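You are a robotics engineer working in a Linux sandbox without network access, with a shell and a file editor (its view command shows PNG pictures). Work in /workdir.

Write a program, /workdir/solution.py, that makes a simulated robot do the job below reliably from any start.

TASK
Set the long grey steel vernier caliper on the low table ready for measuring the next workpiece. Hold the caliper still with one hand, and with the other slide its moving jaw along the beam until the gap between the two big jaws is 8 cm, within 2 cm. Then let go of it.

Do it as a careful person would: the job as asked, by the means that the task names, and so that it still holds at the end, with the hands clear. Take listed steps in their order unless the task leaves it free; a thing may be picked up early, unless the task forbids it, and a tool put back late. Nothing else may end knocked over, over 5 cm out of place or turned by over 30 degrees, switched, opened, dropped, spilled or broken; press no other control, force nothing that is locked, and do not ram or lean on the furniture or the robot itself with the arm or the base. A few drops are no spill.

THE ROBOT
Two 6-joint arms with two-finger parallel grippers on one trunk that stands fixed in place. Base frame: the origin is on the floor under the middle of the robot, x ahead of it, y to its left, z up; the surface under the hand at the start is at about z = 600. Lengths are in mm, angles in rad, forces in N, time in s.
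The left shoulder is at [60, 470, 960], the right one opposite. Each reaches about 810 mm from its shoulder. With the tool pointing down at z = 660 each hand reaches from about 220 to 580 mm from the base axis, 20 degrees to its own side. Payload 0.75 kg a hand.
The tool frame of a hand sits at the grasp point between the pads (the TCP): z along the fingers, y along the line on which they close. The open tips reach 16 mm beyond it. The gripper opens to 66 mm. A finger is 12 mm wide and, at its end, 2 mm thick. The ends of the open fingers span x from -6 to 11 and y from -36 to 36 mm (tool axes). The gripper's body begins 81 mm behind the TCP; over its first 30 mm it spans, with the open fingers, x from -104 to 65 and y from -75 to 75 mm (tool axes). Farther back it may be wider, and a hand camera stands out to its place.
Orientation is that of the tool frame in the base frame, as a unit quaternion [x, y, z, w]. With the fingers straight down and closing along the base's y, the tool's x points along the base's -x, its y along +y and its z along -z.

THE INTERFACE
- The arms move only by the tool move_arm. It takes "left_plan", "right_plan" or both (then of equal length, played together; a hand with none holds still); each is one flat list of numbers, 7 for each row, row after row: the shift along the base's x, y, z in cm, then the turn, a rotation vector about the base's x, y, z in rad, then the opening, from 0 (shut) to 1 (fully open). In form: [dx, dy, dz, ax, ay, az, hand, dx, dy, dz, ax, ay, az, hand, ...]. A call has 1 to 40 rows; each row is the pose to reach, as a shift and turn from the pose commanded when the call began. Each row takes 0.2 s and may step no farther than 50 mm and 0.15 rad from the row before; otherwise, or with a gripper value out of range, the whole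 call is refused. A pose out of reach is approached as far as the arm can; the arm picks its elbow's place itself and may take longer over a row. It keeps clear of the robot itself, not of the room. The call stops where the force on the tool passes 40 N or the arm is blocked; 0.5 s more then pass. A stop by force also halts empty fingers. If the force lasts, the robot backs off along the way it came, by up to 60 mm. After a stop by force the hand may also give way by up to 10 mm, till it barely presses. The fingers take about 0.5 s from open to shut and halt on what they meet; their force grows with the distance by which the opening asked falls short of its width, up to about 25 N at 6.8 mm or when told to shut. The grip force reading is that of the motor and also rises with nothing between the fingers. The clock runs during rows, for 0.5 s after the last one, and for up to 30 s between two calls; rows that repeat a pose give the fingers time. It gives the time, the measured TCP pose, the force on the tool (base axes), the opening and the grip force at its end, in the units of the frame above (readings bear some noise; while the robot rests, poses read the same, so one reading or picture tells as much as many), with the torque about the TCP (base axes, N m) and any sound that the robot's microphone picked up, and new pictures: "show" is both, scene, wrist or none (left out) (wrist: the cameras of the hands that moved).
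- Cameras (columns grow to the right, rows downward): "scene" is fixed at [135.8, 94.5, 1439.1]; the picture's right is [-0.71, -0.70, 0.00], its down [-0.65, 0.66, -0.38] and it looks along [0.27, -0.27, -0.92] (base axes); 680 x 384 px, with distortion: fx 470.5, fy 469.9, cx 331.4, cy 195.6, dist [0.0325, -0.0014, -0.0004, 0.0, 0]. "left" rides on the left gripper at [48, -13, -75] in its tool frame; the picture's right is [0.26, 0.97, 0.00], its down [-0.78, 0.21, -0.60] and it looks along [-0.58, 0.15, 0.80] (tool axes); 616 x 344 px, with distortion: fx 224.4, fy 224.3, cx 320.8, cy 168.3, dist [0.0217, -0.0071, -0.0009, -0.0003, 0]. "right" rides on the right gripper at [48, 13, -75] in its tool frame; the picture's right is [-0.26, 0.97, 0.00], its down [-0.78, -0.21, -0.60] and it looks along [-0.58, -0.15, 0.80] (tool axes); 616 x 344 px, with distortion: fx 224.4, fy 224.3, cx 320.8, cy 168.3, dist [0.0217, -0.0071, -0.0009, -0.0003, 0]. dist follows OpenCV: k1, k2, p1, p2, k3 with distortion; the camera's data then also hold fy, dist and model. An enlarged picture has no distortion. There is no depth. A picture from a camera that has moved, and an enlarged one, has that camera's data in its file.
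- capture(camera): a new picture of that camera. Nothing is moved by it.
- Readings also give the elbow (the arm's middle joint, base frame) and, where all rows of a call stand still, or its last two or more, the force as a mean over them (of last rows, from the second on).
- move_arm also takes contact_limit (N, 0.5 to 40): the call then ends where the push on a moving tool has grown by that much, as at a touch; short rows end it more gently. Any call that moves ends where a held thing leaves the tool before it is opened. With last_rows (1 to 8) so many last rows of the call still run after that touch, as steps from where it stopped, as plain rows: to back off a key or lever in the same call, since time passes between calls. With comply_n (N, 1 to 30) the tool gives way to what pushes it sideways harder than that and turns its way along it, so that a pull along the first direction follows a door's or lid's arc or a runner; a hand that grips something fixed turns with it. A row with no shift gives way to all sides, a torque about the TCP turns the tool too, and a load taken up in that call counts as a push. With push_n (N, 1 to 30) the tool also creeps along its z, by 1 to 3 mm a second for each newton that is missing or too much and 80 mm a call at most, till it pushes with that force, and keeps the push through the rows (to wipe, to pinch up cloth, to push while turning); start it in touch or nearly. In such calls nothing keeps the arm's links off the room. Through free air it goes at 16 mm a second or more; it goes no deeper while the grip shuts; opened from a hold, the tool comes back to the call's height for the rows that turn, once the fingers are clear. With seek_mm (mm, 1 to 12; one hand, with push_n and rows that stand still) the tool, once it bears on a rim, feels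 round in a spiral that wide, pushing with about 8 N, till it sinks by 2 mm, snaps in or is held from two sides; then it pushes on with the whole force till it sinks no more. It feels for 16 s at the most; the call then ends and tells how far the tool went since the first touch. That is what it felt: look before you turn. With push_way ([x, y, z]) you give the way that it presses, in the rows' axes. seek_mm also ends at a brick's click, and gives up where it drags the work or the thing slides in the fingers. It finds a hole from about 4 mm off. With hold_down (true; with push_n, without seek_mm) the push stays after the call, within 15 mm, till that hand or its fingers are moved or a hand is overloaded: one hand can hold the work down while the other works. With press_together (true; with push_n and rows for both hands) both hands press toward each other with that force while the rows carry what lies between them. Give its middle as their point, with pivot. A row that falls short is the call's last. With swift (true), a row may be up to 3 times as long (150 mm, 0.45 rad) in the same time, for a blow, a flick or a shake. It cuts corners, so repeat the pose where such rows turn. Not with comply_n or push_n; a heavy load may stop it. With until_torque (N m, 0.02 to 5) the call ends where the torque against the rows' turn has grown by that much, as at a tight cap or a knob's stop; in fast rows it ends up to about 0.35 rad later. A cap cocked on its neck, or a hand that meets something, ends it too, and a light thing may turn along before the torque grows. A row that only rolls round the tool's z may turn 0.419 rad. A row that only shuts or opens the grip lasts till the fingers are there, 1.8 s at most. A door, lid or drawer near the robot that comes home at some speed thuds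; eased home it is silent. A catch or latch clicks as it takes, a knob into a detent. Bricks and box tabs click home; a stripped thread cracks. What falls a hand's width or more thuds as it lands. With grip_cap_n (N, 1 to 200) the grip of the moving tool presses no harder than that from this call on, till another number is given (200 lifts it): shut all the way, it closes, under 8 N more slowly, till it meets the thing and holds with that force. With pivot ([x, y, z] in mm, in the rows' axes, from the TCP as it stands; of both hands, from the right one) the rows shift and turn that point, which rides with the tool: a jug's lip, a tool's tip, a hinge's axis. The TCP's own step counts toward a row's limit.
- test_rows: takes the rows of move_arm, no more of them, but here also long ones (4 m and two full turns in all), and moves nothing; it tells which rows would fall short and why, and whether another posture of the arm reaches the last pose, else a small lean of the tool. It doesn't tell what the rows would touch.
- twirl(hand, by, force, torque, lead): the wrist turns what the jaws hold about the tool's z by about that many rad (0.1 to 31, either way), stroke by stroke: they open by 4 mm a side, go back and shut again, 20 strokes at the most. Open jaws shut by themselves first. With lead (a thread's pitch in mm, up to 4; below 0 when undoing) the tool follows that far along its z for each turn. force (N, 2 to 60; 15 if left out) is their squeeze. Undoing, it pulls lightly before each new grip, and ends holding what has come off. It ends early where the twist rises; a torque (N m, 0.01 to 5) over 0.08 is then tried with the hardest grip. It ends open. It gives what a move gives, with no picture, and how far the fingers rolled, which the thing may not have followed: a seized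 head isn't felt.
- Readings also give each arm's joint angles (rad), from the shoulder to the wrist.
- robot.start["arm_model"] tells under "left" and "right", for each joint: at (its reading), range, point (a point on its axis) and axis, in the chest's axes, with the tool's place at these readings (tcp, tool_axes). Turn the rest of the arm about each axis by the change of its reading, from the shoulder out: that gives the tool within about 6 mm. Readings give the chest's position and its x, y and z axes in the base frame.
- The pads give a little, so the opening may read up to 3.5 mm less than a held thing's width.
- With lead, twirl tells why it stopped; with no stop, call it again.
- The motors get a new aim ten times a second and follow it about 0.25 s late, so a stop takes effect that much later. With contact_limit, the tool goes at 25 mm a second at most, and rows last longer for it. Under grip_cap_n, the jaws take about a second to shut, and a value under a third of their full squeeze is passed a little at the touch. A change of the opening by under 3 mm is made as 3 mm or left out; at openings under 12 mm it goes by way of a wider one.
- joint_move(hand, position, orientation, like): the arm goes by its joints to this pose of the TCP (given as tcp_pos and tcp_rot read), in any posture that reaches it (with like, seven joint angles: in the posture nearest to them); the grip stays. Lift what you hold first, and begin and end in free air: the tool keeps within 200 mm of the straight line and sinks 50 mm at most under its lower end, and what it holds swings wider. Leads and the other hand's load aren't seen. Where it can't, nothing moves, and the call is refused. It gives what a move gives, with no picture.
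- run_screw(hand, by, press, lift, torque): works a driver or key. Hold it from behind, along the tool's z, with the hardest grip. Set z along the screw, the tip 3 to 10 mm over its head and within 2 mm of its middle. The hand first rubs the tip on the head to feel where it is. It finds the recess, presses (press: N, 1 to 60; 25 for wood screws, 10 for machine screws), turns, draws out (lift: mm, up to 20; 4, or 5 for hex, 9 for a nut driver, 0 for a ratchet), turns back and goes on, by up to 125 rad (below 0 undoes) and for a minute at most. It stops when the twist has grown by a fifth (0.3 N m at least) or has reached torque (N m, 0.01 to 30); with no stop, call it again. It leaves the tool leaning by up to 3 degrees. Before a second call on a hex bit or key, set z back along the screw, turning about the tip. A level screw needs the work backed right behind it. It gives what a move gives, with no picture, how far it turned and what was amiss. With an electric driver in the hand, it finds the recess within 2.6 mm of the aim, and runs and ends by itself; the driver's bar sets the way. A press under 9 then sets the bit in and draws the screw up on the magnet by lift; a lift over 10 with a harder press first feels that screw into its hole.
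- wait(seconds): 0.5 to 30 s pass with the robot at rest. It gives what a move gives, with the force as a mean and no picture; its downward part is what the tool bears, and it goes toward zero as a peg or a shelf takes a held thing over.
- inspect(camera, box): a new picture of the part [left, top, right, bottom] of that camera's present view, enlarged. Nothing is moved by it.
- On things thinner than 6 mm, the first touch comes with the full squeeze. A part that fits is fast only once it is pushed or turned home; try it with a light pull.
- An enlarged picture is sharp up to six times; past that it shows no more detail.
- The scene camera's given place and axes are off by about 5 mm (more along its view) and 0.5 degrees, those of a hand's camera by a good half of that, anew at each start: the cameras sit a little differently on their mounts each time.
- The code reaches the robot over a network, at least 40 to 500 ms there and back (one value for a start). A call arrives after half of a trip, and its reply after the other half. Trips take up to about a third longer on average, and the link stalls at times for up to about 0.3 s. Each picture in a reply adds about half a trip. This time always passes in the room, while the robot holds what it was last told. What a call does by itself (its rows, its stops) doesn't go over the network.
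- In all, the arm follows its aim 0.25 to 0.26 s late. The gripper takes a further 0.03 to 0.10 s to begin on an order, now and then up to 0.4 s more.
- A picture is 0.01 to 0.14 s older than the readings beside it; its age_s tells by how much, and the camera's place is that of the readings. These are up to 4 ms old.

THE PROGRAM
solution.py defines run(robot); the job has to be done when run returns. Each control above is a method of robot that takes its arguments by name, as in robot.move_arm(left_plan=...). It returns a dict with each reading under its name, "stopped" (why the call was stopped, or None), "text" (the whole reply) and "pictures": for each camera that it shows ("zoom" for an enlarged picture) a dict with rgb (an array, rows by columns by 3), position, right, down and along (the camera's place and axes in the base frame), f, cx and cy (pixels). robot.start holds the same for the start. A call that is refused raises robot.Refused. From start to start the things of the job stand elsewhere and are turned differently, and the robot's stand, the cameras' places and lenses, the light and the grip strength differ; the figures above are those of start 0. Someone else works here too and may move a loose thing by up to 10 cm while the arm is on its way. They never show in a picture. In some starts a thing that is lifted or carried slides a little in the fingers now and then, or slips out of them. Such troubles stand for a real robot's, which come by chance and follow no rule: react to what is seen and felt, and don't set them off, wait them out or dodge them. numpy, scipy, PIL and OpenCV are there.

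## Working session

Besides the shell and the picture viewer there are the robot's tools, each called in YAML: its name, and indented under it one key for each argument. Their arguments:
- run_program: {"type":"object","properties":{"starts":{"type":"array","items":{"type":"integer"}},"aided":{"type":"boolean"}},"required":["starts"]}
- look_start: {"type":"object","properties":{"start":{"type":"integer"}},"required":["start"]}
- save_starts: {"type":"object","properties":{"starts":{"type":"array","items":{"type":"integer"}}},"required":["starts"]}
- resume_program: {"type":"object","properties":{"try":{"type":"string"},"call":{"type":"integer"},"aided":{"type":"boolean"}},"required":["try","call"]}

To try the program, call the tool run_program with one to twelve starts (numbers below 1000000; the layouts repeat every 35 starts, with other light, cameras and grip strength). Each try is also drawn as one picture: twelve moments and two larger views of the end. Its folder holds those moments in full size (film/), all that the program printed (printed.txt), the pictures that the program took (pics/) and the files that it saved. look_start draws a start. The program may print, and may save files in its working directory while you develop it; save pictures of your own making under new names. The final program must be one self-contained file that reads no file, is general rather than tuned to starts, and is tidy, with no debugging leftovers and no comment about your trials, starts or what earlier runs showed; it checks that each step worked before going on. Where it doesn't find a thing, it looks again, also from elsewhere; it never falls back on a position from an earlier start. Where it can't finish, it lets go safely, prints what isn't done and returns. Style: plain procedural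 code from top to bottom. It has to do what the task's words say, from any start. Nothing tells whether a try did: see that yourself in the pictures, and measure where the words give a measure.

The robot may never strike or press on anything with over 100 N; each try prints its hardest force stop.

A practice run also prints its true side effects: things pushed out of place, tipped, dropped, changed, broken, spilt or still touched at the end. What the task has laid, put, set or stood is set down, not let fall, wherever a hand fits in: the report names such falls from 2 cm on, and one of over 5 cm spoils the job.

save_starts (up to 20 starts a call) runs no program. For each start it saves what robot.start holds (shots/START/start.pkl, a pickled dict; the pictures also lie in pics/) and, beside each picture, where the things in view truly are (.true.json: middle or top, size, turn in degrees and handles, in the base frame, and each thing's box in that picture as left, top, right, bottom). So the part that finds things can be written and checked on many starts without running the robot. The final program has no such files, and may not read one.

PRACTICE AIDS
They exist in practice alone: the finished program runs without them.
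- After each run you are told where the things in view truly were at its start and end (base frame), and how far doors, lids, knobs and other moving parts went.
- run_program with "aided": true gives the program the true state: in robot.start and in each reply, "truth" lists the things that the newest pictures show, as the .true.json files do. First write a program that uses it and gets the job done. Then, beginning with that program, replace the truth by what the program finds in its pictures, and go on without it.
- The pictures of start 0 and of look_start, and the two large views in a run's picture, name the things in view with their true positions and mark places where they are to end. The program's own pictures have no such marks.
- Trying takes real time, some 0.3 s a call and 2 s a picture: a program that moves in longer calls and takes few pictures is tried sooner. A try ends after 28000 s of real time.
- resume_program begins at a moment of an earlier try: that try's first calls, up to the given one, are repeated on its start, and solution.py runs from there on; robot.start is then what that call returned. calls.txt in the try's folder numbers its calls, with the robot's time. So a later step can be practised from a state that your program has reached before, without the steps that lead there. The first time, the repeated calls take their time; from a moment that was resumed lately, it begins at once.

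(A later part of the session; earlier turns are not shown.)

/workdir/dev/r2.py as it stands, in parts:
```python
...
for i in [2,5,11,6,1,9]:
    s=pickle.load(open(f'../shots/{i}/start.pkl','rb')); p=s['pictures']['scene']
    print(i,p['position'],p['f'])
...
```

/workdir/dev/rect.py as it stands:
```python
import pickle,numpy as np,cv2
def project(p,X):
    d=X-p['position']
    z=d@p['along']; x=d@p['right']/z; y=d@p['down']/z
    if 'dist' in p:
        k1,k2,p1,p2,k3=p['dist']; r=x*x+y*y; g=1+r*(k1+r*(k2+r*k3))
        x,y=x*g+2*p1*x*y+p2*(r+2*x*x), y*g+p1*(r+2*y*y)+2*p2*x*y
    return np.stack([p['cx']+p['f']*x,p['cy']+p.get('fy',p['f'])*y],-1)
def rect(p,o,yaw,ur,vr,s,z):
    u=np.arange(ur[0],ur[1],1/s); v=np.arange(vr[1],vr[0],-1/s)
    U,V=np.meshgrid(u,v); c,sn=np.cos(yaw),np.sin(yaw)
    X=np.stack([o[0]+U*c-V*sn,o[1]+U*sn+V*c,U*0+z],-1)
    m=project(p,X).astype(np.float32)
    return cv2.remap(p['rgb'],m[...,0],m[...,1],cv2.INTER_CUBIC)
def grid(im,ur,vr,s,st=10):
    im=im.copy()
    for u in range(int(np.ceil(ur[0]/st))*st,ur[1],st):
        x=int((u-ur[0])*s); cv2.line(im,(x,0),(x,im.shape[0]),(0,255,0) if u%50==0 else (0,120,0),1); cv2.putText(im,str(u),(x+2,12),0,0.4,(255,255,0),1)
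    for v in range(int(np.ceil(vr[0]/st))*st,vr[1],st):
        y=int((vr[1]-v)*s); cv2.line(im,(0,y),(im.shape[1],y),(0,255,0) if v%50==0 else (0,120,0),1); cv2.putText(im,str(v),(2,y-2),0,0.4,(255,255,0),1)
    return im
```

View /workdir/dev/a.png

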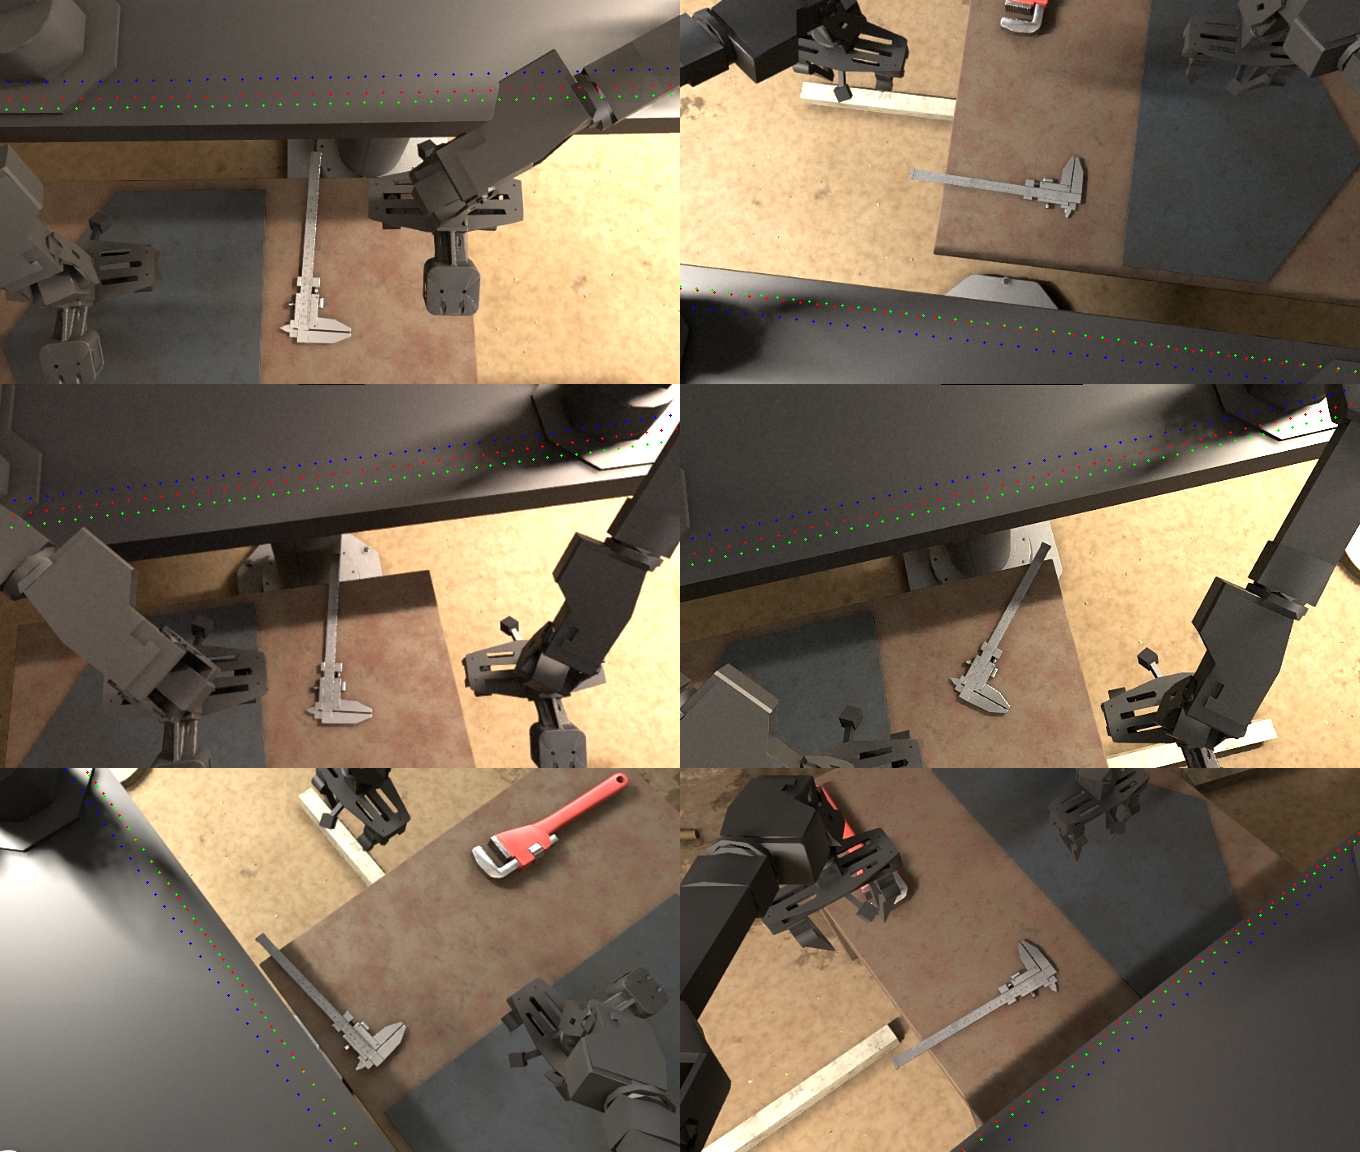

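```bash
cd /workdir; cat > solution.py <<'E'
import numpy as np, cv2, pickle, time
from scipy.spatial.transform import Rotation as R
DOWN=R.from_quat([0,1,0,0])
def row(s,h,p,rot,g=1):
    p0=np.array(s[h+'_tcp_pos']); r0=R.from_quat(s[h+'_tcp_rot'])
    return list((np.array(p)-p0)/10)+list((rot*r0.inv()).as_rotvec())+[g]
def run(robot):
    s = robot.start
    for y in [150,50,0,-50,-100]:
        plan=[]
        plan+=row(s,'left',[330,y,700],DOWN)
        for x in range(300,150,-10):
            plan+=row(s,'left',[x,y,616],DOWN)
        t=time.time()
        print(y,robot.test_rows(left_plan=plan)['text'],time.time()-t)
    for tilt in [20,30,40]:
      for y in [-125,-150]:
        rot=R.from_rotvec([-np.radians(tilt),0,0])*DOWN
        plan=row(s,'left',[330,y,700],rot)
        for x in range(300,150,-10):
            plan+=row(s,'left',[x,y,620],rot)
        print(tilt,y,rot.as_matrix()[:,2],robot.test_rows(left_plan=plan)['text'])
    # two hands facing
    for tilt in [0,15,30]:
        L=R.from_rotvec([-np.radians(tilt),0,0])*R.from_rotvec([0,0,np.pi/2])*DOWN
        Rr=R.from_rotvec([np.radians(tilt),0,0])*R.from_rotvec([0,0,-np.pi/2])*DOWN
        lp=[];rp=[]
        for d in range(240,0,-10):
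            lp+=row(s,'left',[380,d/2,640],L,.3); rp+=row(s,'right',[380,-d/2,640],Rr,.6)
        print('two',tilt,L.as_matrix()[:,0],robot.test_rows(left_plan=lp,right_plan=rp)['text'])
E
```

```text
(no output)
```

run_program:
  starts: [5]

```text
start 5: the program ran to its end; ended at 1 s after 14 calls; force stops 0; side effects: none; picture: runs/003_start5/film.png
truly, at the start (base frame, mm): long vernier caliper middle [392.0, 26.0, 604.0], turned 88.0 degrees; long vernier caliper slider middle [387.0, -79.0, 603.0], slid to 2.0 (shut 0.0, open 200.0); dark steel plate middle [595.0, -413.0, 603.0], turned 90.0 degrees; long vernier caliper lock screw middle [348.0, -70.0, 605.0], turned to 0.0 degrees (shut 0.0, open 90.0)
truly, at the end (base frame, mm): long vernier caliper middle [392.0, 26.0, 604.0], turned 88.0 degrees; long vernier caliper slider middle [387.0, -79.0, 603.0], slid to 2.0 (shut 0.0, open 200.0); dark steel plate middle [595.0, -413.0, 603.0], turned 90.0 degrees; long vernier caliper lock screw middle [348.0, -70.0, 605.0], turned to 0.0 degrees (shut 0.0, open 90.0)
truly, parts that move: long vernier caliper slider slides from 0 (shut) to 200 (open) mm: 2 at the start, 2 to 2 on the way, 2 at the end; long vernier caliper lock screw turns from 0 (shut) to 90 (open) degrees: 0 at the start, 0 to 0 on the way, 0 at the end
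83544922
-100 left hand would fall short: row 1, 2, 3, 4, 5, 6, 7, 8, 9, 10, 11, 12, 13, 14, 15, 16 (row 1: joint 2 at its end (1 is at the shoulder); short by 61.0 mm and 0.0 rad; no clear posture reaches the last pose from here) 0.11461091041564941
20 -125 [ 0.         -0.34202014 -0.93969262] left hand would fall short: row 1, 2, 3, 4, 5, 6, 7, 8, 9, 10, 11, 12, 13, 14, 15, 16 (row 1: joint 2 at its end (1 is at the shoulder); short by 13.0 mm and 0.0 rad; no clear posture reaches the last pose from here)
20 -150 [ 0.         -0.34202014 -0.93969262] left hand would fall short: row 1, 2, 3, 4, 5, 6, 7, 8, 9, 10, 11, 12, 13, 14, 15, 16 (row 1: joint 2 at its end (1 is at the shoulder); short by 46.0 mm and 0.035 rad; no clear posture reaches the last pose from here)
30 -125 [ 0.        -0.5       -0.8660254] left hand would fall short: row 2, 3, 4, 5, 6, 7, 10, 11, 12, 13, 14, 15, 16 (row 2: joint 2 at its end (1 is at the shoulder); short by 49.0 mm and 0.0 rad; no clear posture reaches the last pose from here)
30 -150 [ 0.        -0.5       -0.8660254] left hand would fall short: row 1, 2, 3, 4, 5, 6, 7, 8, 9, 10, 11, 12, 13, 14, 15, 16 (row 1: joint 2 at its end (1 is at the shoulder); short by 13.0 mm and 0.017 rad; no clear posture reaches the last pose from here)
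40 -125 [ 0.         -0.64278761 -0.76604444] left hand would fall short: row 2, 3, 4, 5, 6, 11, 12, 13, 14, 15, 16 (row 2: joint 2 at its end (1 is at the shoulder); short by 31.0 mm and 0.0 rad; no clear posture reaches the last pose from here)
40 -150 [ 0.         -0.64278761 -0.76604444] left hand would fall short: row 2, 3, 4, 5, 6, 7, 8, 9, 10, 11, 12, 13, 14, 15, 16 (row 2: joint 2 at its end (1 is at the shoulder); short by 72.0 mm and 0.0 rad; no clear posture reaches the last pose from here)
two 0 [-2.22044605e-16 -1.00000000e+00 -0.00000000e+00] left hand would fall short: row 16, 23, 24 (row 16: the arm would meet the other arm; short by 5.0 mm and 0.0 rad; no clear posture reaches the last pose from here; it does with the tool turned by [0.0, -0.262, 0.0] rad about the base axes)
right hand would fall short: row 23, 24 (row 23: joint 2 at its end (1 is at the shoulder); short by 7.0 mm and 0.0 rad; no clear posture reaches the last pose from here; it does with the tool turned by [0.262, 0.0, 0.0] rad about the base axes)
two 15 [-1.70002901e-16 -9.65925826e-01  2.58819045e-01] every row is in reach
two 30 [-1.17961196e-16 -8.66025404e-01  5.00000000e-01] every row is in reach
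```

```bash
cd /workdir; cat runs/003_start5/printed.txt | head -8
```

```text
150 left hand would fall short: row 12, 13, 14, 15, 16 (row 12: the arm would meet the robot's body; short by 12.0 mm and 0.0 rad; no clear posture reaches the last pose from here; it does with the tool turned by [0.0, 0.262, 0.0] rad about the base axes) 0.1499769687652588
50 left hand would fall short: row 12, 13, 14, 15, 16 (row 12: the arm would meet the robot's body; short by 11.0 mm and 0.0 rad; no clear posture reaches the last pose from here; it does with the tool turned by [-0.367, 0.367, -0.017] rad about the base axes) 0.09448432922363281
0 left hand would fall short: row 12, 13, 14, 15, 16 (row 12: the arm would meet the robot's body; short by 11.0 mm and 0.0 rad; no clear posture reaches the last pose from here; it does with the tool turned by [-0.367, 0.367, -0.017] rad about the base axes) 0.09085249900817871
-50 left hand would fall short: row 2, 3, 4, 5, 6, 7, 8, 11, 12, 13, 14, 15, 16 (row 2: joint 2 at its end (1 is at the shoulder); short by 78.0 mm and 0.0 rad; no clear posture reaches the last pose from here; it does with the tool turned by [-0.367, 0.367, -0.017] rad about the base axes) 0.10266399383544922
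-100 left hand would fall short: row 1, 2, 3, 4, 5, 6, 7, 8, 9, 10, 11, 12, 13, 14, 15, 16 (row 1: joint 2 at its end (1 is at the shoulder); short by 61.0 mm and 0.0 rad; no clear posture reaches the last pose from here) 0.11461091041564941
20 -125 [ 0.         -0.34202014 -0.93969262] left hand would fall short: row 1, 2, 3, 4, 5, 6, 7, 8, 9, 10, 11, 12, 13, 14, 15, 16 (row 1: joint 2 at its end (1 is at the shoulder); short by 13.0 mm and 0.0 rad; no clear posture reaches the last pose from here)
20 -150 [ 0.         -0.34202014 -0.93969262] left hand would fall short: row 1, 2, 3, 4, 5, 6, 7, 8, 9, 10, 11, 12, 13, 14, 15, 16 (row 1: joint 2 at its end (1 is at the shoulder); short by 46.0 mm and 0.035 rad; no clear posture reaches the last pose from here)
30 -125 [ 0.        -0.5       -0.8660254] left hand would fall short: row 2, 3, 4, 5, 6, 7, 10, 11, 12, 13, 14, 15, 16 (row 2: joint 2 at its end (1 is at the shoulder); short by 49.0 mm and 0.0 rad; no clear posture reaches the last pose from here)
```

```bash
cd /workdir/dev; cat > r3.py <<'E'
from rect import *
ims=[]
for i in range(20):
    s=pickle.load(open(f'../shots/{i}/start.pkl','rb')); p=s['pictures']['scene']
    a=rect(p,(0,0),np.pi/2,(-330,330),(-680,-80),0.6,603)[::-1,::-1].astype(np.float32)
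    a=cv2.GaussianBlur(a,(0,0),0.6)
    f=np.log((a[...,0]+4)/(a[...,2]+4))
    g=np.clip((f+0.2)*255,0,255).astype(np.uint8)
    g=cv2.cvtColor(g,cv2.COLOR_GRAY2BGR); cv2.putText(g,str(i),(5,20),0,0.7,(0,255,255),2)
    ims.append(g)
cv2.imwrite('a.png',np.vstack([np.hstack(ims[r:r+5]) for r in range(0,20,5)]))
E
python3 r3.py
```

```text
(no output)
```

View /workdir/dev/a.png

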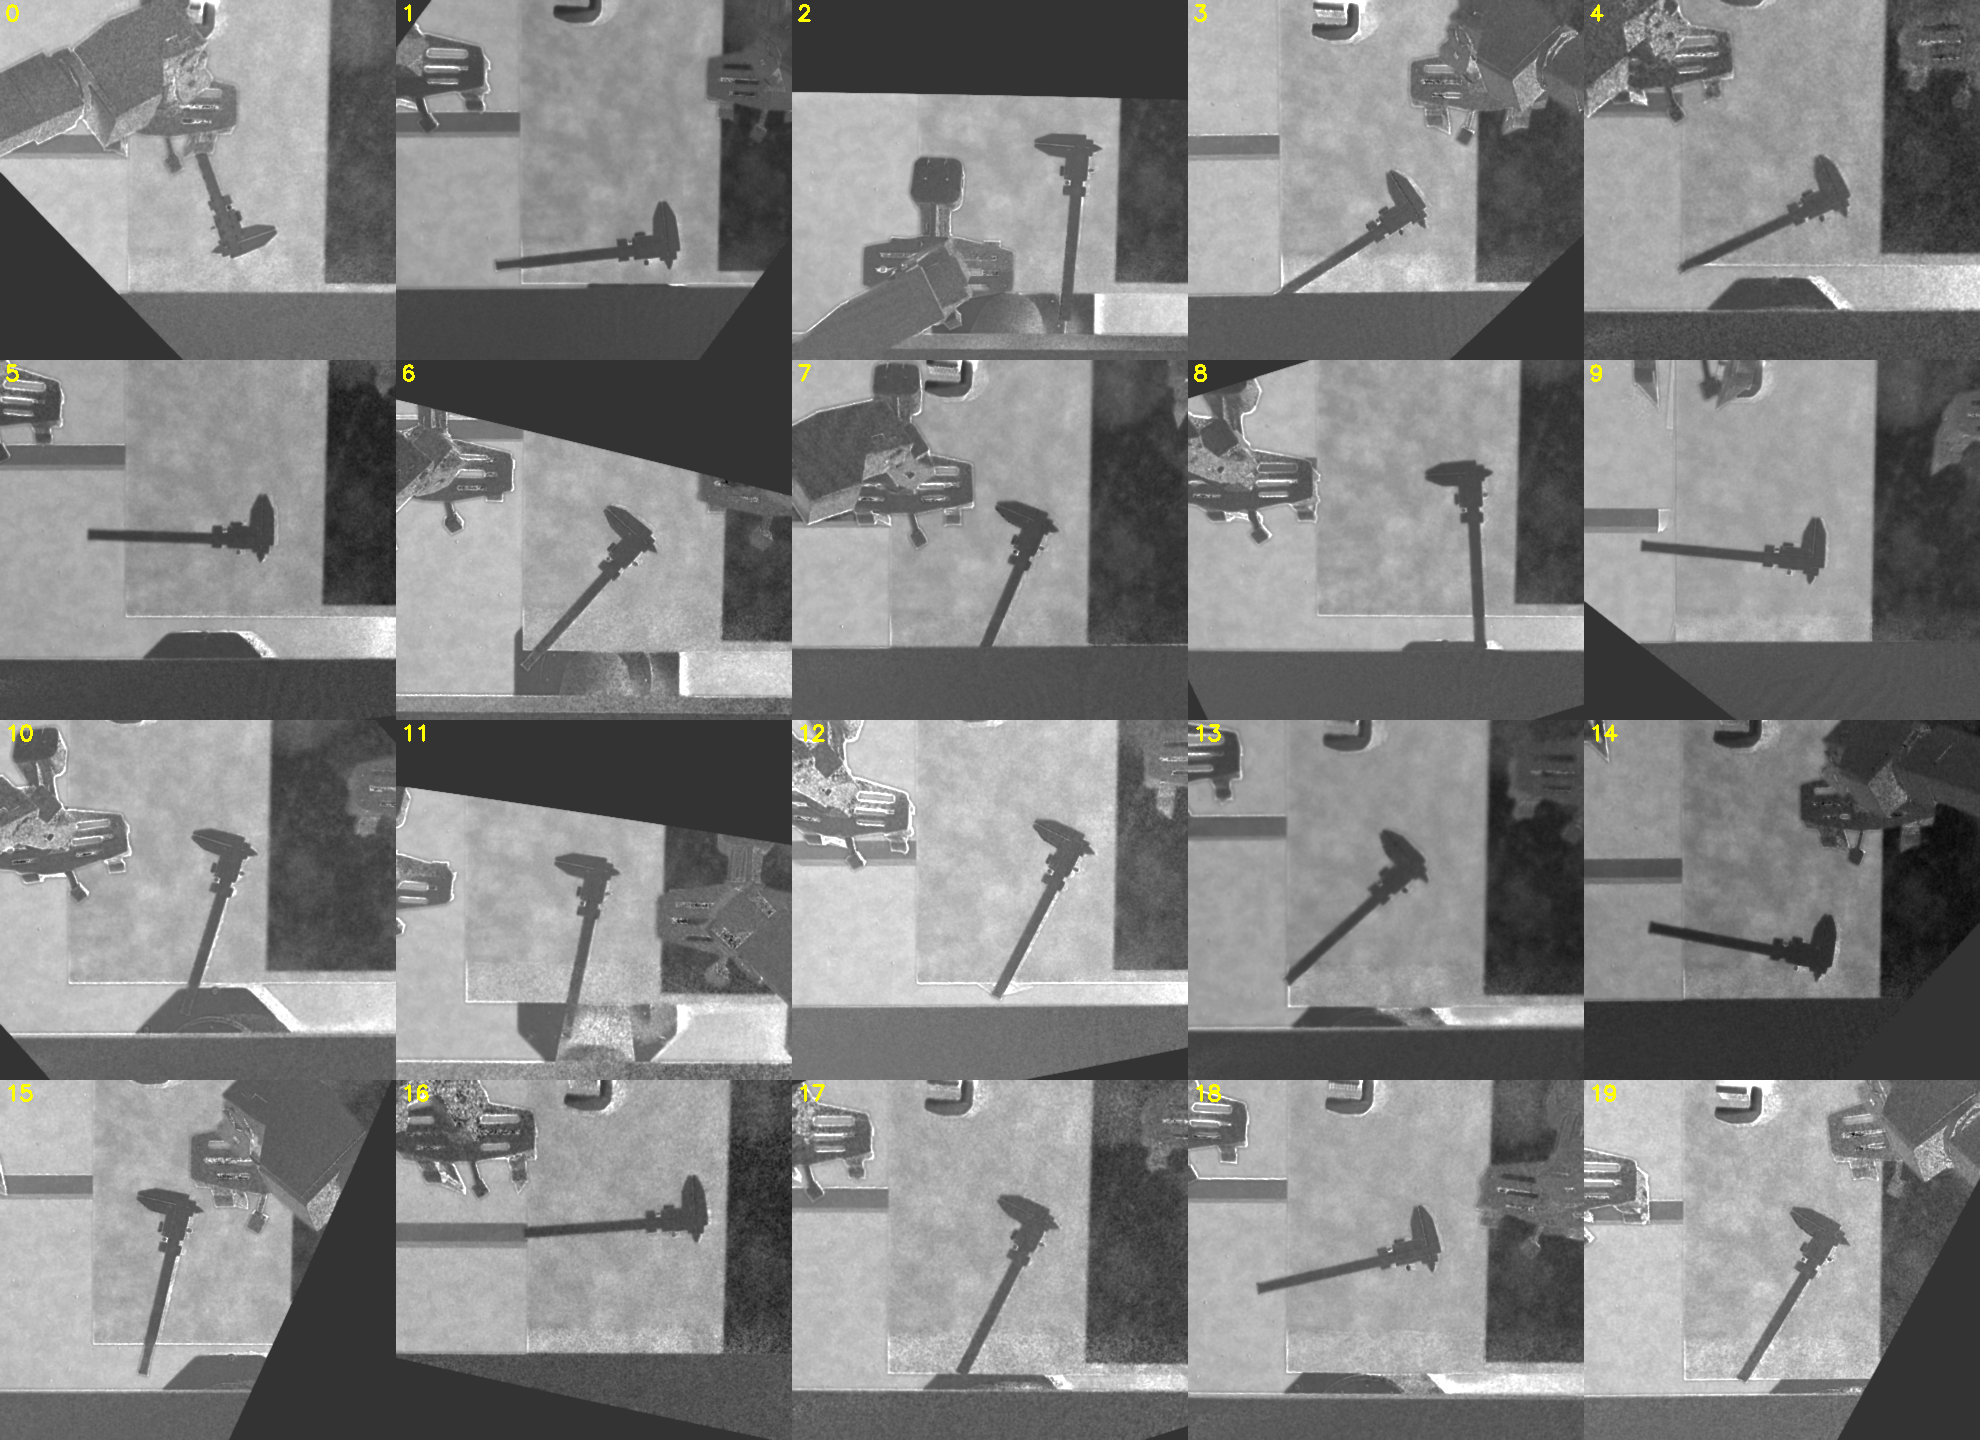

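```bash
cd /workdir/dev; cat > lib0.py <<'E'
import numpy as np, cv2, pickle, time
from scipy.spatial.transform import Rotation as R
UP=np.array([0,0,1.])
SH={'left':np.array([60,470,960.]),'right':np.array([60,-470,960.])}
L1,L2,L3=305.94,300.,199.8
E0=np.arctan2(300,60)
C=np.array([[0,0,1.],[0,1,0],[-1,0,0]])
def ik(h,p,M):
    w=p-L3*M[:,2]-SH[h]
    a=np.arctan2(w[1],w[0]); r=np.hypot(w[0],w[1]); d=np.hypot(r,w[2])
    e1=np.arctan2(w[2],r)+np.arccos(np.clip((L1**2+d*d-L2**2)/(2*L1*d),-1,1))
    e2=np.arctan2(w[2]-L1*np.sin(e1),r-L1*np.cos(e1))
    F=R.from_euler('ZY',[a,-e2]).as_matrix()
    j=R.from_matrix(F.T@M@C.T).as_euler('XYX')
    return np.array([a,e1,e2,*j])
def fk(h,q):
    a,e1,e2=q[:3]
    F=R.from_euler('ZY',[a,-e2]).as_matrix()
    M=F@R.from_euler('XYX',q[3:]).as_matrix()@C
    el=SH[h]+L1*np.array([np.cos(a)*np.cos(e1),np.sin(a)*np.cos(e1),np.sin(e1)])
    return el+L2*F[:,0]+L3*M[:,2],M
def pose(s,h): return np.array(s[h+'_tcp_pos']),R.from_quat(s[h+'_tcp_rot']).as_matrix()
def grip_rot(yaw,pitch,flip=False,roll=0):
    # pitch>0: wrist toward the tail
    M=R.from_euler('ZXY',[yaw,roll,pitch]).as_matrix()@np.diag([1.,-1,-1])
    return M@np.diag([-1.,-1,1]) if flip else M
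def rows_joint(s,h,p,M,g):
    p0,M0=pose(s,h); q0=ik(h,p0,M0); q1=ik(h,p,M)
    n=int(max(np.linalg.norm(p-p0)/30,np.abs(q1-q0).sum()/0.13,2))+1
    n=min(n,38)
    plan=[]
    for t in list(np.arange(1,n+1)/n)+[1,1]:
        a,b=fk(h,q0+(q1-q0)*t)
        plan+=list((a-p0)/10)+list(R.from_matrix(b@M0.T).as_rotvec())+[g]
    return plan
def rows_lin(d,rv,g,n,hold=1):
    plan=[]
    for t in list(np.arange(1,n+1)/n)+[1]*hold:
        plan+=list(np.array(d)*t/10)+list(np.array(rv)*t)+[g]
    return plan
def truth(s):
    T={t['name']:t for t in s['truth']}
    c=T['long vernier caliper']; yaw=np.radians(c['yaw'])
    u=np.array([np.cos(yaw),np.sin(yaw),0]); v=np.array([-u[1],u[0],0])
    o=np.array(c['centre'])-154*u+19.3*v; o[2]=600
    return o,yaw,u,v,T.get('long vernier caliper slider',{}).get('now')
def show(tag,r,h):
    p,M=pose(r,h)
    try: t=truth(r); t=(t[0][:2].round(1),round(np.degrees(t[1])),t[4])
    except Exception: t=None
    print(tag,r.get('t'),p,M[:,2].round(3),'F',r[h+'_ft_force'],'w',r[h+'_width'],r[h+'_finger_force'],r['stopped'],t)
E
cat > e1.py <<'E'
def run(robot):
    s=robot.start
    o,yaw,u,v,gap=truth(s)
    h='right'
    M=grip_rot(yaw,np.radians(-15))
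    tip=o+93.5*u-3.3*v
    def mv(plan,**k):
        return robot.move_arm(**{h+'_plan':plan},**k)
    log=[]
    r=mv(rows_joint(s,h,tip-16*M[:,2]+80*UP,M,.85),show='both'); show('hover',r,h); print(tip-16*M[:,2]+80*UP,M[:,2]); log.append(r)
    z=robot.inspect(camera=h,box=[158,0,458,168]); log.append(z)
    p,M1=pose(r,h)
    r=mv(rows_lin(tip-16*M[:,2]+30*UP-p,R.from_matrix(M@M1.T).as_rotvec(),.85,4),show='wrist'); show('low',r,h); log.append(r)
    z=robot.inspect(camera=h,box=[158,0,458,168]); log.append(z)
    for i in range(12):
        r=mv(rows_lin([0,0,-4],[0,0,0],.85,1,2)); show('down',r,h)
    r=mv(rows_lin([0,0,0],[0,0,0],0,1,4),show='both'); show('shut',r,h); log.append(r); print(r['text'])
    r=mv(rows_lin([0,0,12],[0,0,0],0,2,2),show='both'); show('relax',r,h); log.append(r)
    r=mv(rows_lin(50*u,[0,0,0],0,10,2),show='both'); show('drag',r,h); log.append(r)
    r=mv(rows_lin(50*u,[0,0,0.6],0,10,2),show='both'); show('drag',r,h); log.append(r)
    r=mv(rows_lin([0,0,0],[0,0,0],.85,1,3),show='both'); show('open',r,h); log.append(r)
    r=mv(rows_lin([0,0,80],[0,0,0],.85,4,1),show='both'); show('up',r,h); log.append(r)
    pickle.dump(log,open('log.pkl','wb'))
E
cat lib0.py e1.py > ../solution.py
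python3 - <<'E'
from lib0 import *
s=pickle.load(open('../shots/0/start.pkl','rb'))
for h in SH:
    p,M=pose(s,h); q=ik(h,p,M); print(q,E0-q[1],s[h+'_joint angles'],fk(h,q)[0]-p)
E
```

```text
[-9.42834158e-01  7.98968783e-01 -4.14298578e-01 -6.36656353e-04
  1.16929047e+00 -9.40581602e-01] 0.5744319835235443 [0.944, 0.576, 0.0, 1.408, 0.0, 1.169, 0.941] [ 0.00000000e+00 -4.26325641e-14  0.00000000e+00]
[ 0.48205309  1.06491273 -0.48758896  0.00233843  1.10016848  0.47897506] 0.3084880388665894 [0.483, 0.311, 0.0, 1.747, 0.002, 1.101, 0.48] [ 5.68434189e-14  0.00000000e+00 -2.27373675e-13]
```

run_program:
  starts: [5]
  aided: true

```text
start 5: the program ran to its end; ended at 33 s after 22 calls; force stops 1, the hardest at 40 N; side effects: none; picture: runs/004_start5/film.png
truly, at the start (base frame, mm): long vernier caliper middle [392.0, 26.0, 604.0], turned 88.0 degrees; long vernier caliper slider middle [387.0, -79.0, 603.0], slid to 2.0 (shut 0.0, open 200.0); dark steel plate middle [595.0, -413.0, 603.0], turned 90.0 degrees; long vernier caliper lock screw middle [348.0, -70.0, 605.0], turned to 0.0 degrees (shut 0.0, open 90.0)
truly, at the end (base frame, mm): long vernier caliper middle [392.0, 79.0, 604.0], turned 91.0 degrees; long vernier caliper slider middle [393.0, -26.0, 603.0], slid to 2.0 (shut 0.0, open 200.0); long vernier caliper lock screw middle [354.0, -19.0, 605.0], turned to 0.0 degrees (shut 0.0, open 90.0); pipe wrench middle [830.0, 5.0, 615.0], turned 176.0 degrees; dark steel plate middle [595.0, -413.0, 603.0], turned 90.0 degrees
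truly, parts that move: long vernier caliper slider slides from 0 (shut) to 200 (open) mm: 2 at the start, 2 to 2 on the way, 2 at the end; long vernier caliper lock screw turns from 0 (shut) to 90 (open) degrees: 0 at the start, 0 to 0 on the way, 0 at the end
   0.251 -0.968] F [-9.6, -11.4, 11.1] w 55.9 0.1 None (array([ 367.3, -127.2]), 88, 2.0)
down 18.2 [371.3 -40.  617.2] [ 0.001  0.254 -0.967] F [-13.3, -18.2, 20.6] w 55.0 0.0 None (array([ 367.3, -127.2]), 88, 2.0)
down 19.4 [371.8 -39.9 617.1] [ 0.003  0.255 -0.967] F [-13.4, -19.4, 25.7] w 54.5 0.0 None (array([ 367.3, -127.2]), 88, 2.0)
down 20.4 [371.6 -39.9 617.3] [ 0.001  0.255 -0.967] F [-4.8, -2.7, 5.6] w 54.7 0.0 stopped in row 3 (right hand): the force on the tool passed its limit at 40 N (the readings are from after the stop); the commanded pose is now the measured one (array([ 367.3, -127.2]), 88, 2.0)
down 21.6 [371.5 -39.7 617.4] [ 0.001  0.255 -0.967] F [-6.5, -8.7, 10.1] w 55.2 0.2 None (array([ 367.3, -127.2]), 88, 2.0)
down 22.8 [373.2 -38.6 617.2] [ 0.002  0.259 -0.966] F [-11.9, -15.4, 16.8] w 55.3 0.1 None (array([ 367.3, -127.2]), 88, 2.0)
shut 24.5 [374.6 -37.9 616.7] [ 0.011  0.262 -0.965] F [-5.1, -7.2, 10.5] w 35.6 24.3 None (array([ 370.3, -127.2]), 88, 2.0)
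t: 24.5
left_tcp_pos: [444.7, 210.6, 860.3]
left_tcp_rot: [0.001, 1.0, 0.003, -0.004]
left_ft_force: [0.0, 0.6, -0.1]
left_mean force: [0.38, -0.29, 0.05]
left_ft_torque: [0.07, 0.01, -0.01]
left_width: 65.9
left_finger_force: 0.1
left_joint angles: [0.593, 0.506, 0.0, 1.527, 0.002, 1.121, 0.59]
left_elbow: [224.1, 360.0, 1194.1]
right_tcp_pos: [374.6, -37.9, 616.7]
right_tcp_rot: [0.718, 0.684, 0.095, -0.092]
right_ft_force: [-5.1, -7.2, 10.5]
right_mean force: [-7.12, -9.53, 12.34]
right_ft_torque: [-0.15, 0.43, 0.1]
right_width: 35.6
right_finger_force: 24.3
right_joint angles: [0.883, 1.121, 0.0, 1.309, 0.326, 0.52, 2.234]
right_elbow: [247.9, -241.1, 1036.9]
right joints allow a turn about the tool's z of: [0.698, -5.236]
chest position: [0.1, 0.1, 959.9]
chest axes: [[1.0, 0.0, 0.0001], [0.0, 1.0, 0.0], [-0.0001, 0.0, 1.0]]
stops so far: 1, the hardest at 40 N
relax 26.0 [373.9 -38.8 617.1] [ 0.009  0.258 -0.966] F [10.8, 12.9, -8.5] w 35.6 24.0 None (array([ 366.7, -127.8]), 87, 2.0)
drag 29.0 [376.    9.8 623.4] [ 0.012  0.255 -0.967] F [-13.1, -18.1, 8.6] w 35.6 23.8 None (array([372.3, -81.2]), 88, 2.0)
drag 30.0 [374.6  14.9 624.4] [-0.012  0.261 -0.965] F [-7.3, -8.4, 6.2] w 35.6 23.8 None (array([377.1, -75.6]), 92, 2.0)
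open 31.6 [374.9  15.6 624.7] [-0.01   0.262 -0.965] F [-7.2, -9.5, 6.5] w 56.6 0.0 None (array([375.4, -75.3]), 91, 2.0)
up 33.2 [373.4  13.7 683.6] [-0.024  0.242 -0.97 ] F [11.2, 17.5, -12.0] w 56.6 0.1 None (array([375.4, -75.3]), 91, 2.0)
```

```bash
cd /workdir; head -12 runs/004_start5/printed.txt; ls runs/004_start5/pics; cat > dev/tile.py <<'E'
import sys,cv2,numpy as np
out=sys.argv[1]; cols=int(sys.argv[2]); ims=[]
for f in sys.argv[3:]:
    im=cv2.imread(f); c=np.zeros((386,682,3),np.uint8); im=im[:386,:682]; c[:im.shape[0],:im.shape[1]]=im
    cv2.putText(c,f.split('/')[-1],(5,378),0,0.5,(0,255,255),1); ims.append(c)
while len(ims)%cols: ims.append(ims[0]*0)
cv2.imwrite(out,np.vstack([np.hstack(ims[r:r+cols]) for r in range(0,len(ims),cols)]))
E
cd runs/004_start5/pics; python3 /workdir/dev/tile.py /workdir/dev/a.png 2 001_right.png 002_zoom.png 003_right.png 004_zoom.png 017_right.png 017_scene.png
```

```text
hover 7.0 [376.8 -39.2 702.1] [ 0.011  0.226 -0.974] F [-1.8, -3.2, 6.0] w 56.0 0.1 None (array([ 367.3, -127.2]), 88, 2.0)
[373.75380475 -38.04333516 695.45481322] [ 0.00903265  0.25866138 -0.96592583]
low 8.8 [368.6 -40.7 644.6] [ 0.001  0.248 -0.969] F [-8.0, -11.4, 9.6] w 56.0 0.0 None (array([ 367.3, -127.2]), 88, 2.0)
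down 10.0 [368.9 -40.1 640.7] [ 0.002  0.25  -0.968] F [-8.8, -10.9, 10.1] w 56.0 0.0 None (array([ 367.3, -127.2]), 88, 2.0)
down 11.2 [369.1 -40.1 636.2] [ 0.     0.251 -0.968] F [-8.9, -11.2, 9.4] w 56.0 0.0 None (array([ 367.3, -127.2]), 88, 2.0)
down 12.3 [368.5 -40.7 632.2] [ 0.     0.251 -0.968] F [-8.0, -10.1, 10.2] w 56.0 0.2 None (array([ 367.3, -127.2]), 88, 2.0)
down 13.5 [369.7 -40.9 628.2] [ 0.002  0.252 -0.968] F [-7.1, -7.9, 8.5] w 56.0 0.0 None (array([ 367.3, -127.2]), 88, 2.0)
down 14.7 [369.3 -41.7 624.1] [-0.001  0.25  -0.968] F [-9.6, -10.7, 9.0] w 56.0 0.1 None (array([ 367.3, -127.2]), 88, 2.0)
down 15.8 [369.5 -41.4 620.1] [-0.001  0.25  -0.968] F [-9.9, -9.8, 9.4] w 56.0 0.0 None (array([ 367.3, -127.2]), 88, 2.0)
down 17.1 [370.2 -41.  617.5] [ 0.     0.251 -0.968] F [-9.6, -11.4, 11.1] w 55.9 0.1 None (array([ 367.3, -127.2]), 88, 2.0)
down 18.2 [371.3 -40.  617.2] [ 0.001  0.254 -0.967] F [-13.3, -18.2, 20.6] w 55.0 0.0 None (array([ 367.3, -127.2]), 88, 2.0)
down 19.4 [371.8 -39.9 617.1] [ 0.003  0.255 -0.967] F [-13.4, -19.4, 25.7] w 54.5 0.0 None (array([ 367.3, -127.2]), 88, 2.0)
000_left.json
000_left.png
000_right.json
000_right.png
000_scene.json
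000_scene.png
001_right.json
001_right.png
001_scene.json
001_scene.png
002_zoom.json
002_zoom.png
003_right.json
003_right.png
004_zoom.json
004_zoom.png
019_right.json
019_right.png
019_scene.json
019_scene.png
020_right.json
020_right.png
020_scene.json
020_scene.png
021_right.json
021_right.png
021_scene.json
021_scene.png
022_right.json
022_right.png
022_scene.json
022_scene.png
023_right.json
023_right.png
023_scene.json
023_scene.png
024_right.json
024_right.png
024_scene.json
024_scene.png[ WARN:0@0.040] global loadsave.cpp:275 findDecoder imread_('017_right.png'): can't open/read file: check file path/integrity
Traceback (most recent call last):
  File "/workdir/dev/tile.py", line 4, in <module>
    im=cv2.imread(f); c=np.zeros((386,682,3),np.uint8); im=im[:386,:682]; c[:im.shape[0],:im.shape[1]]=im
                                                           ~~^^^^^^^^^^^
TypeError: 'NoneType' object is not subscriptable
```

View /workdir/dev/a.png

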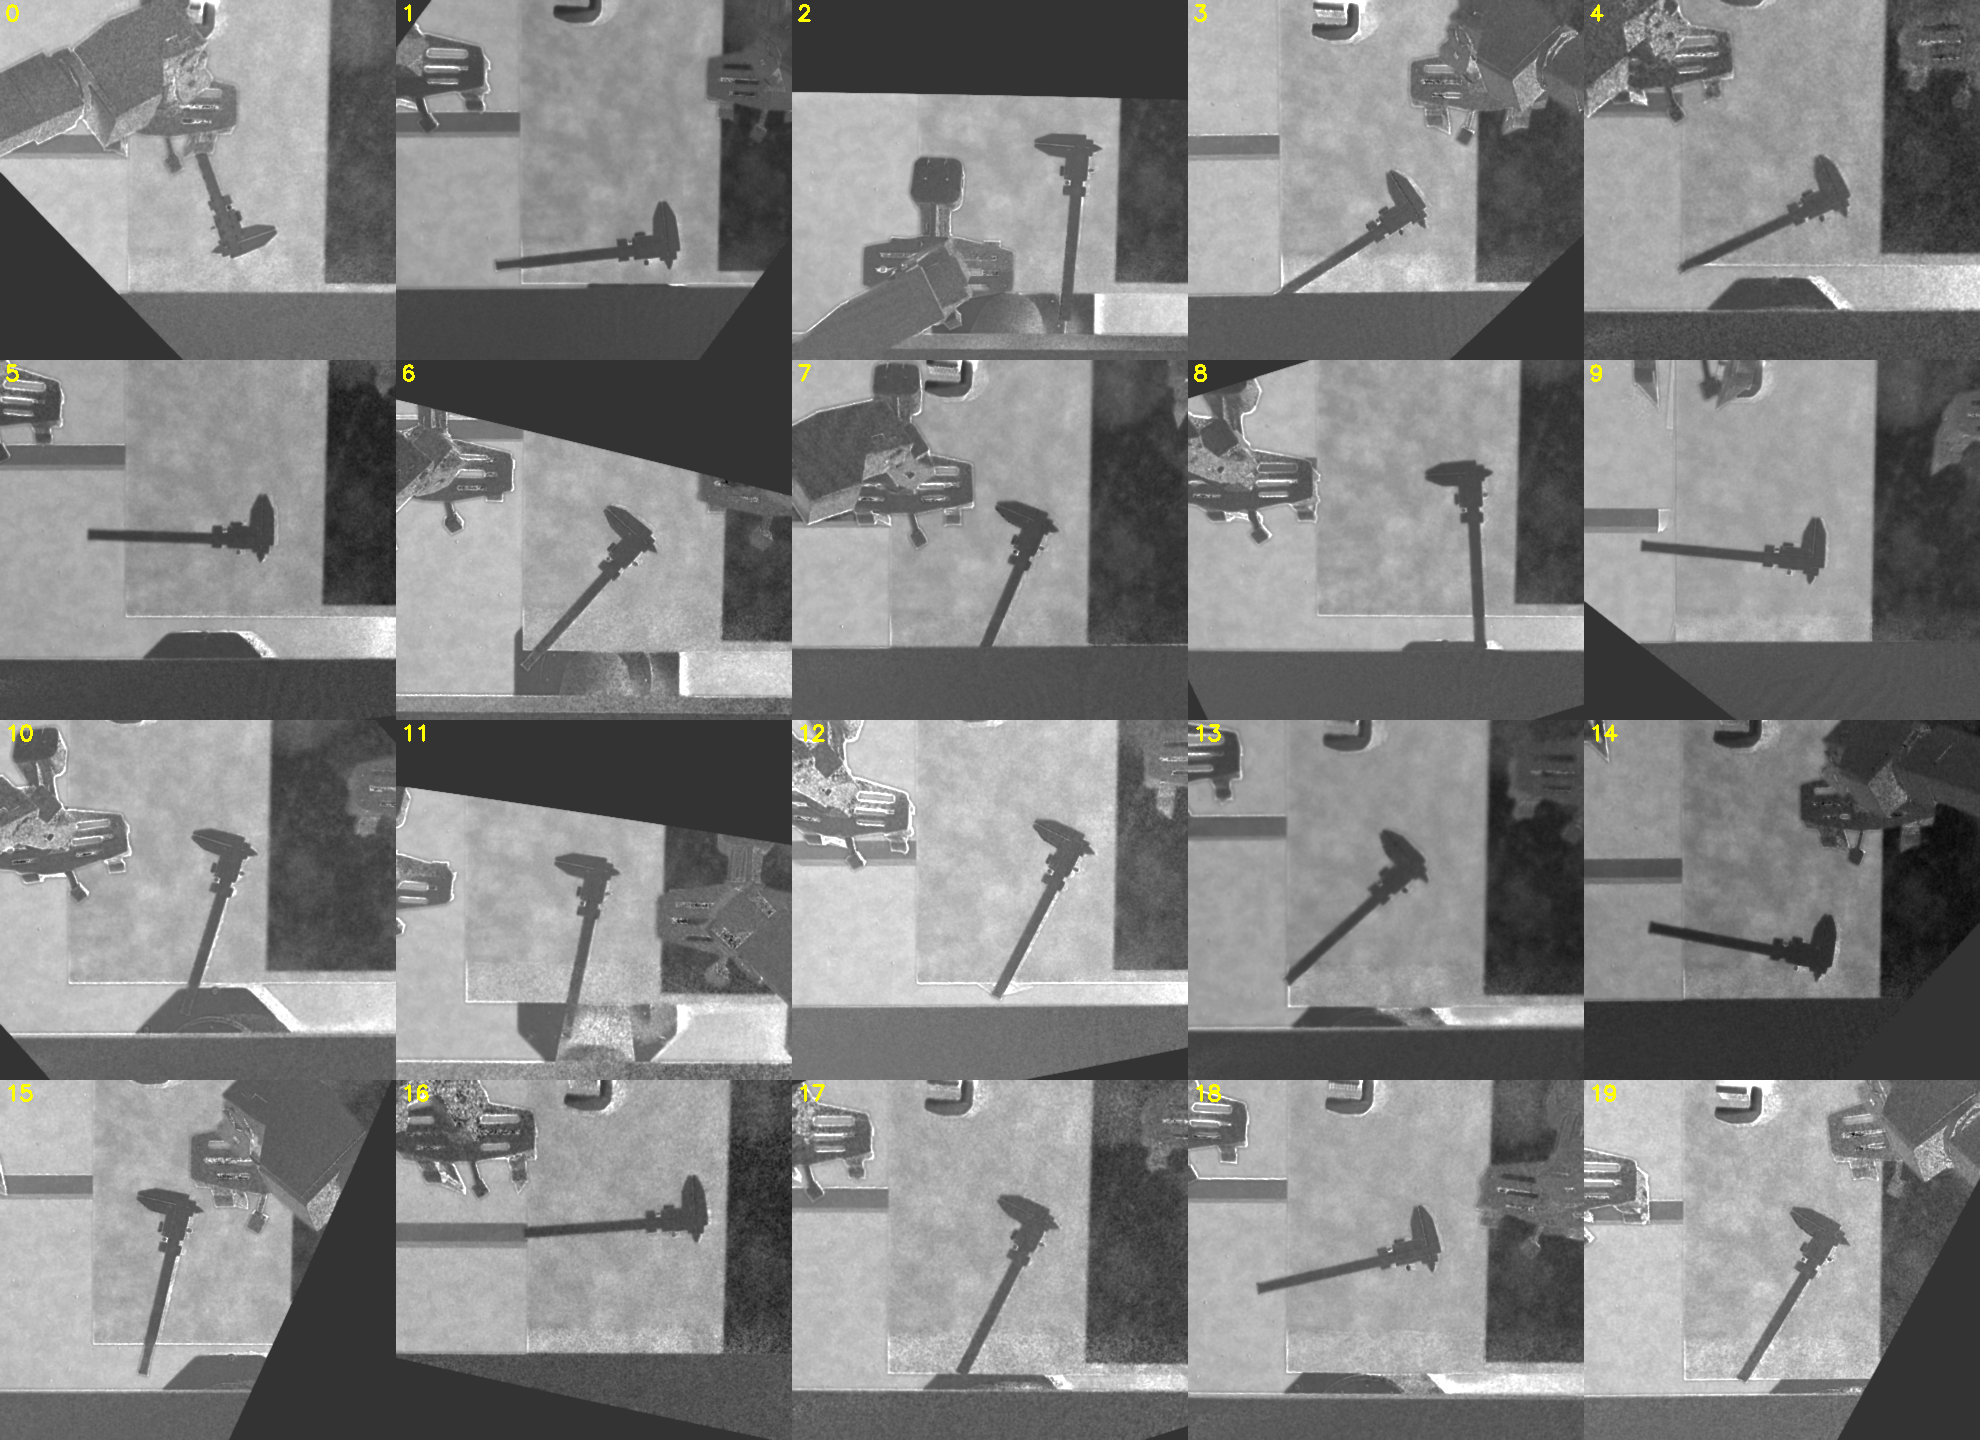

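```bash
cd /workdir/runs/004_start5/pics; python3 /workdir/dev/tile.py /workdir/dev/a.png 2 001_right.png 002_zoom.png 003_right.png 004_zoom.png 019_right.png 019_scene.png
```

```text
(no output)
```

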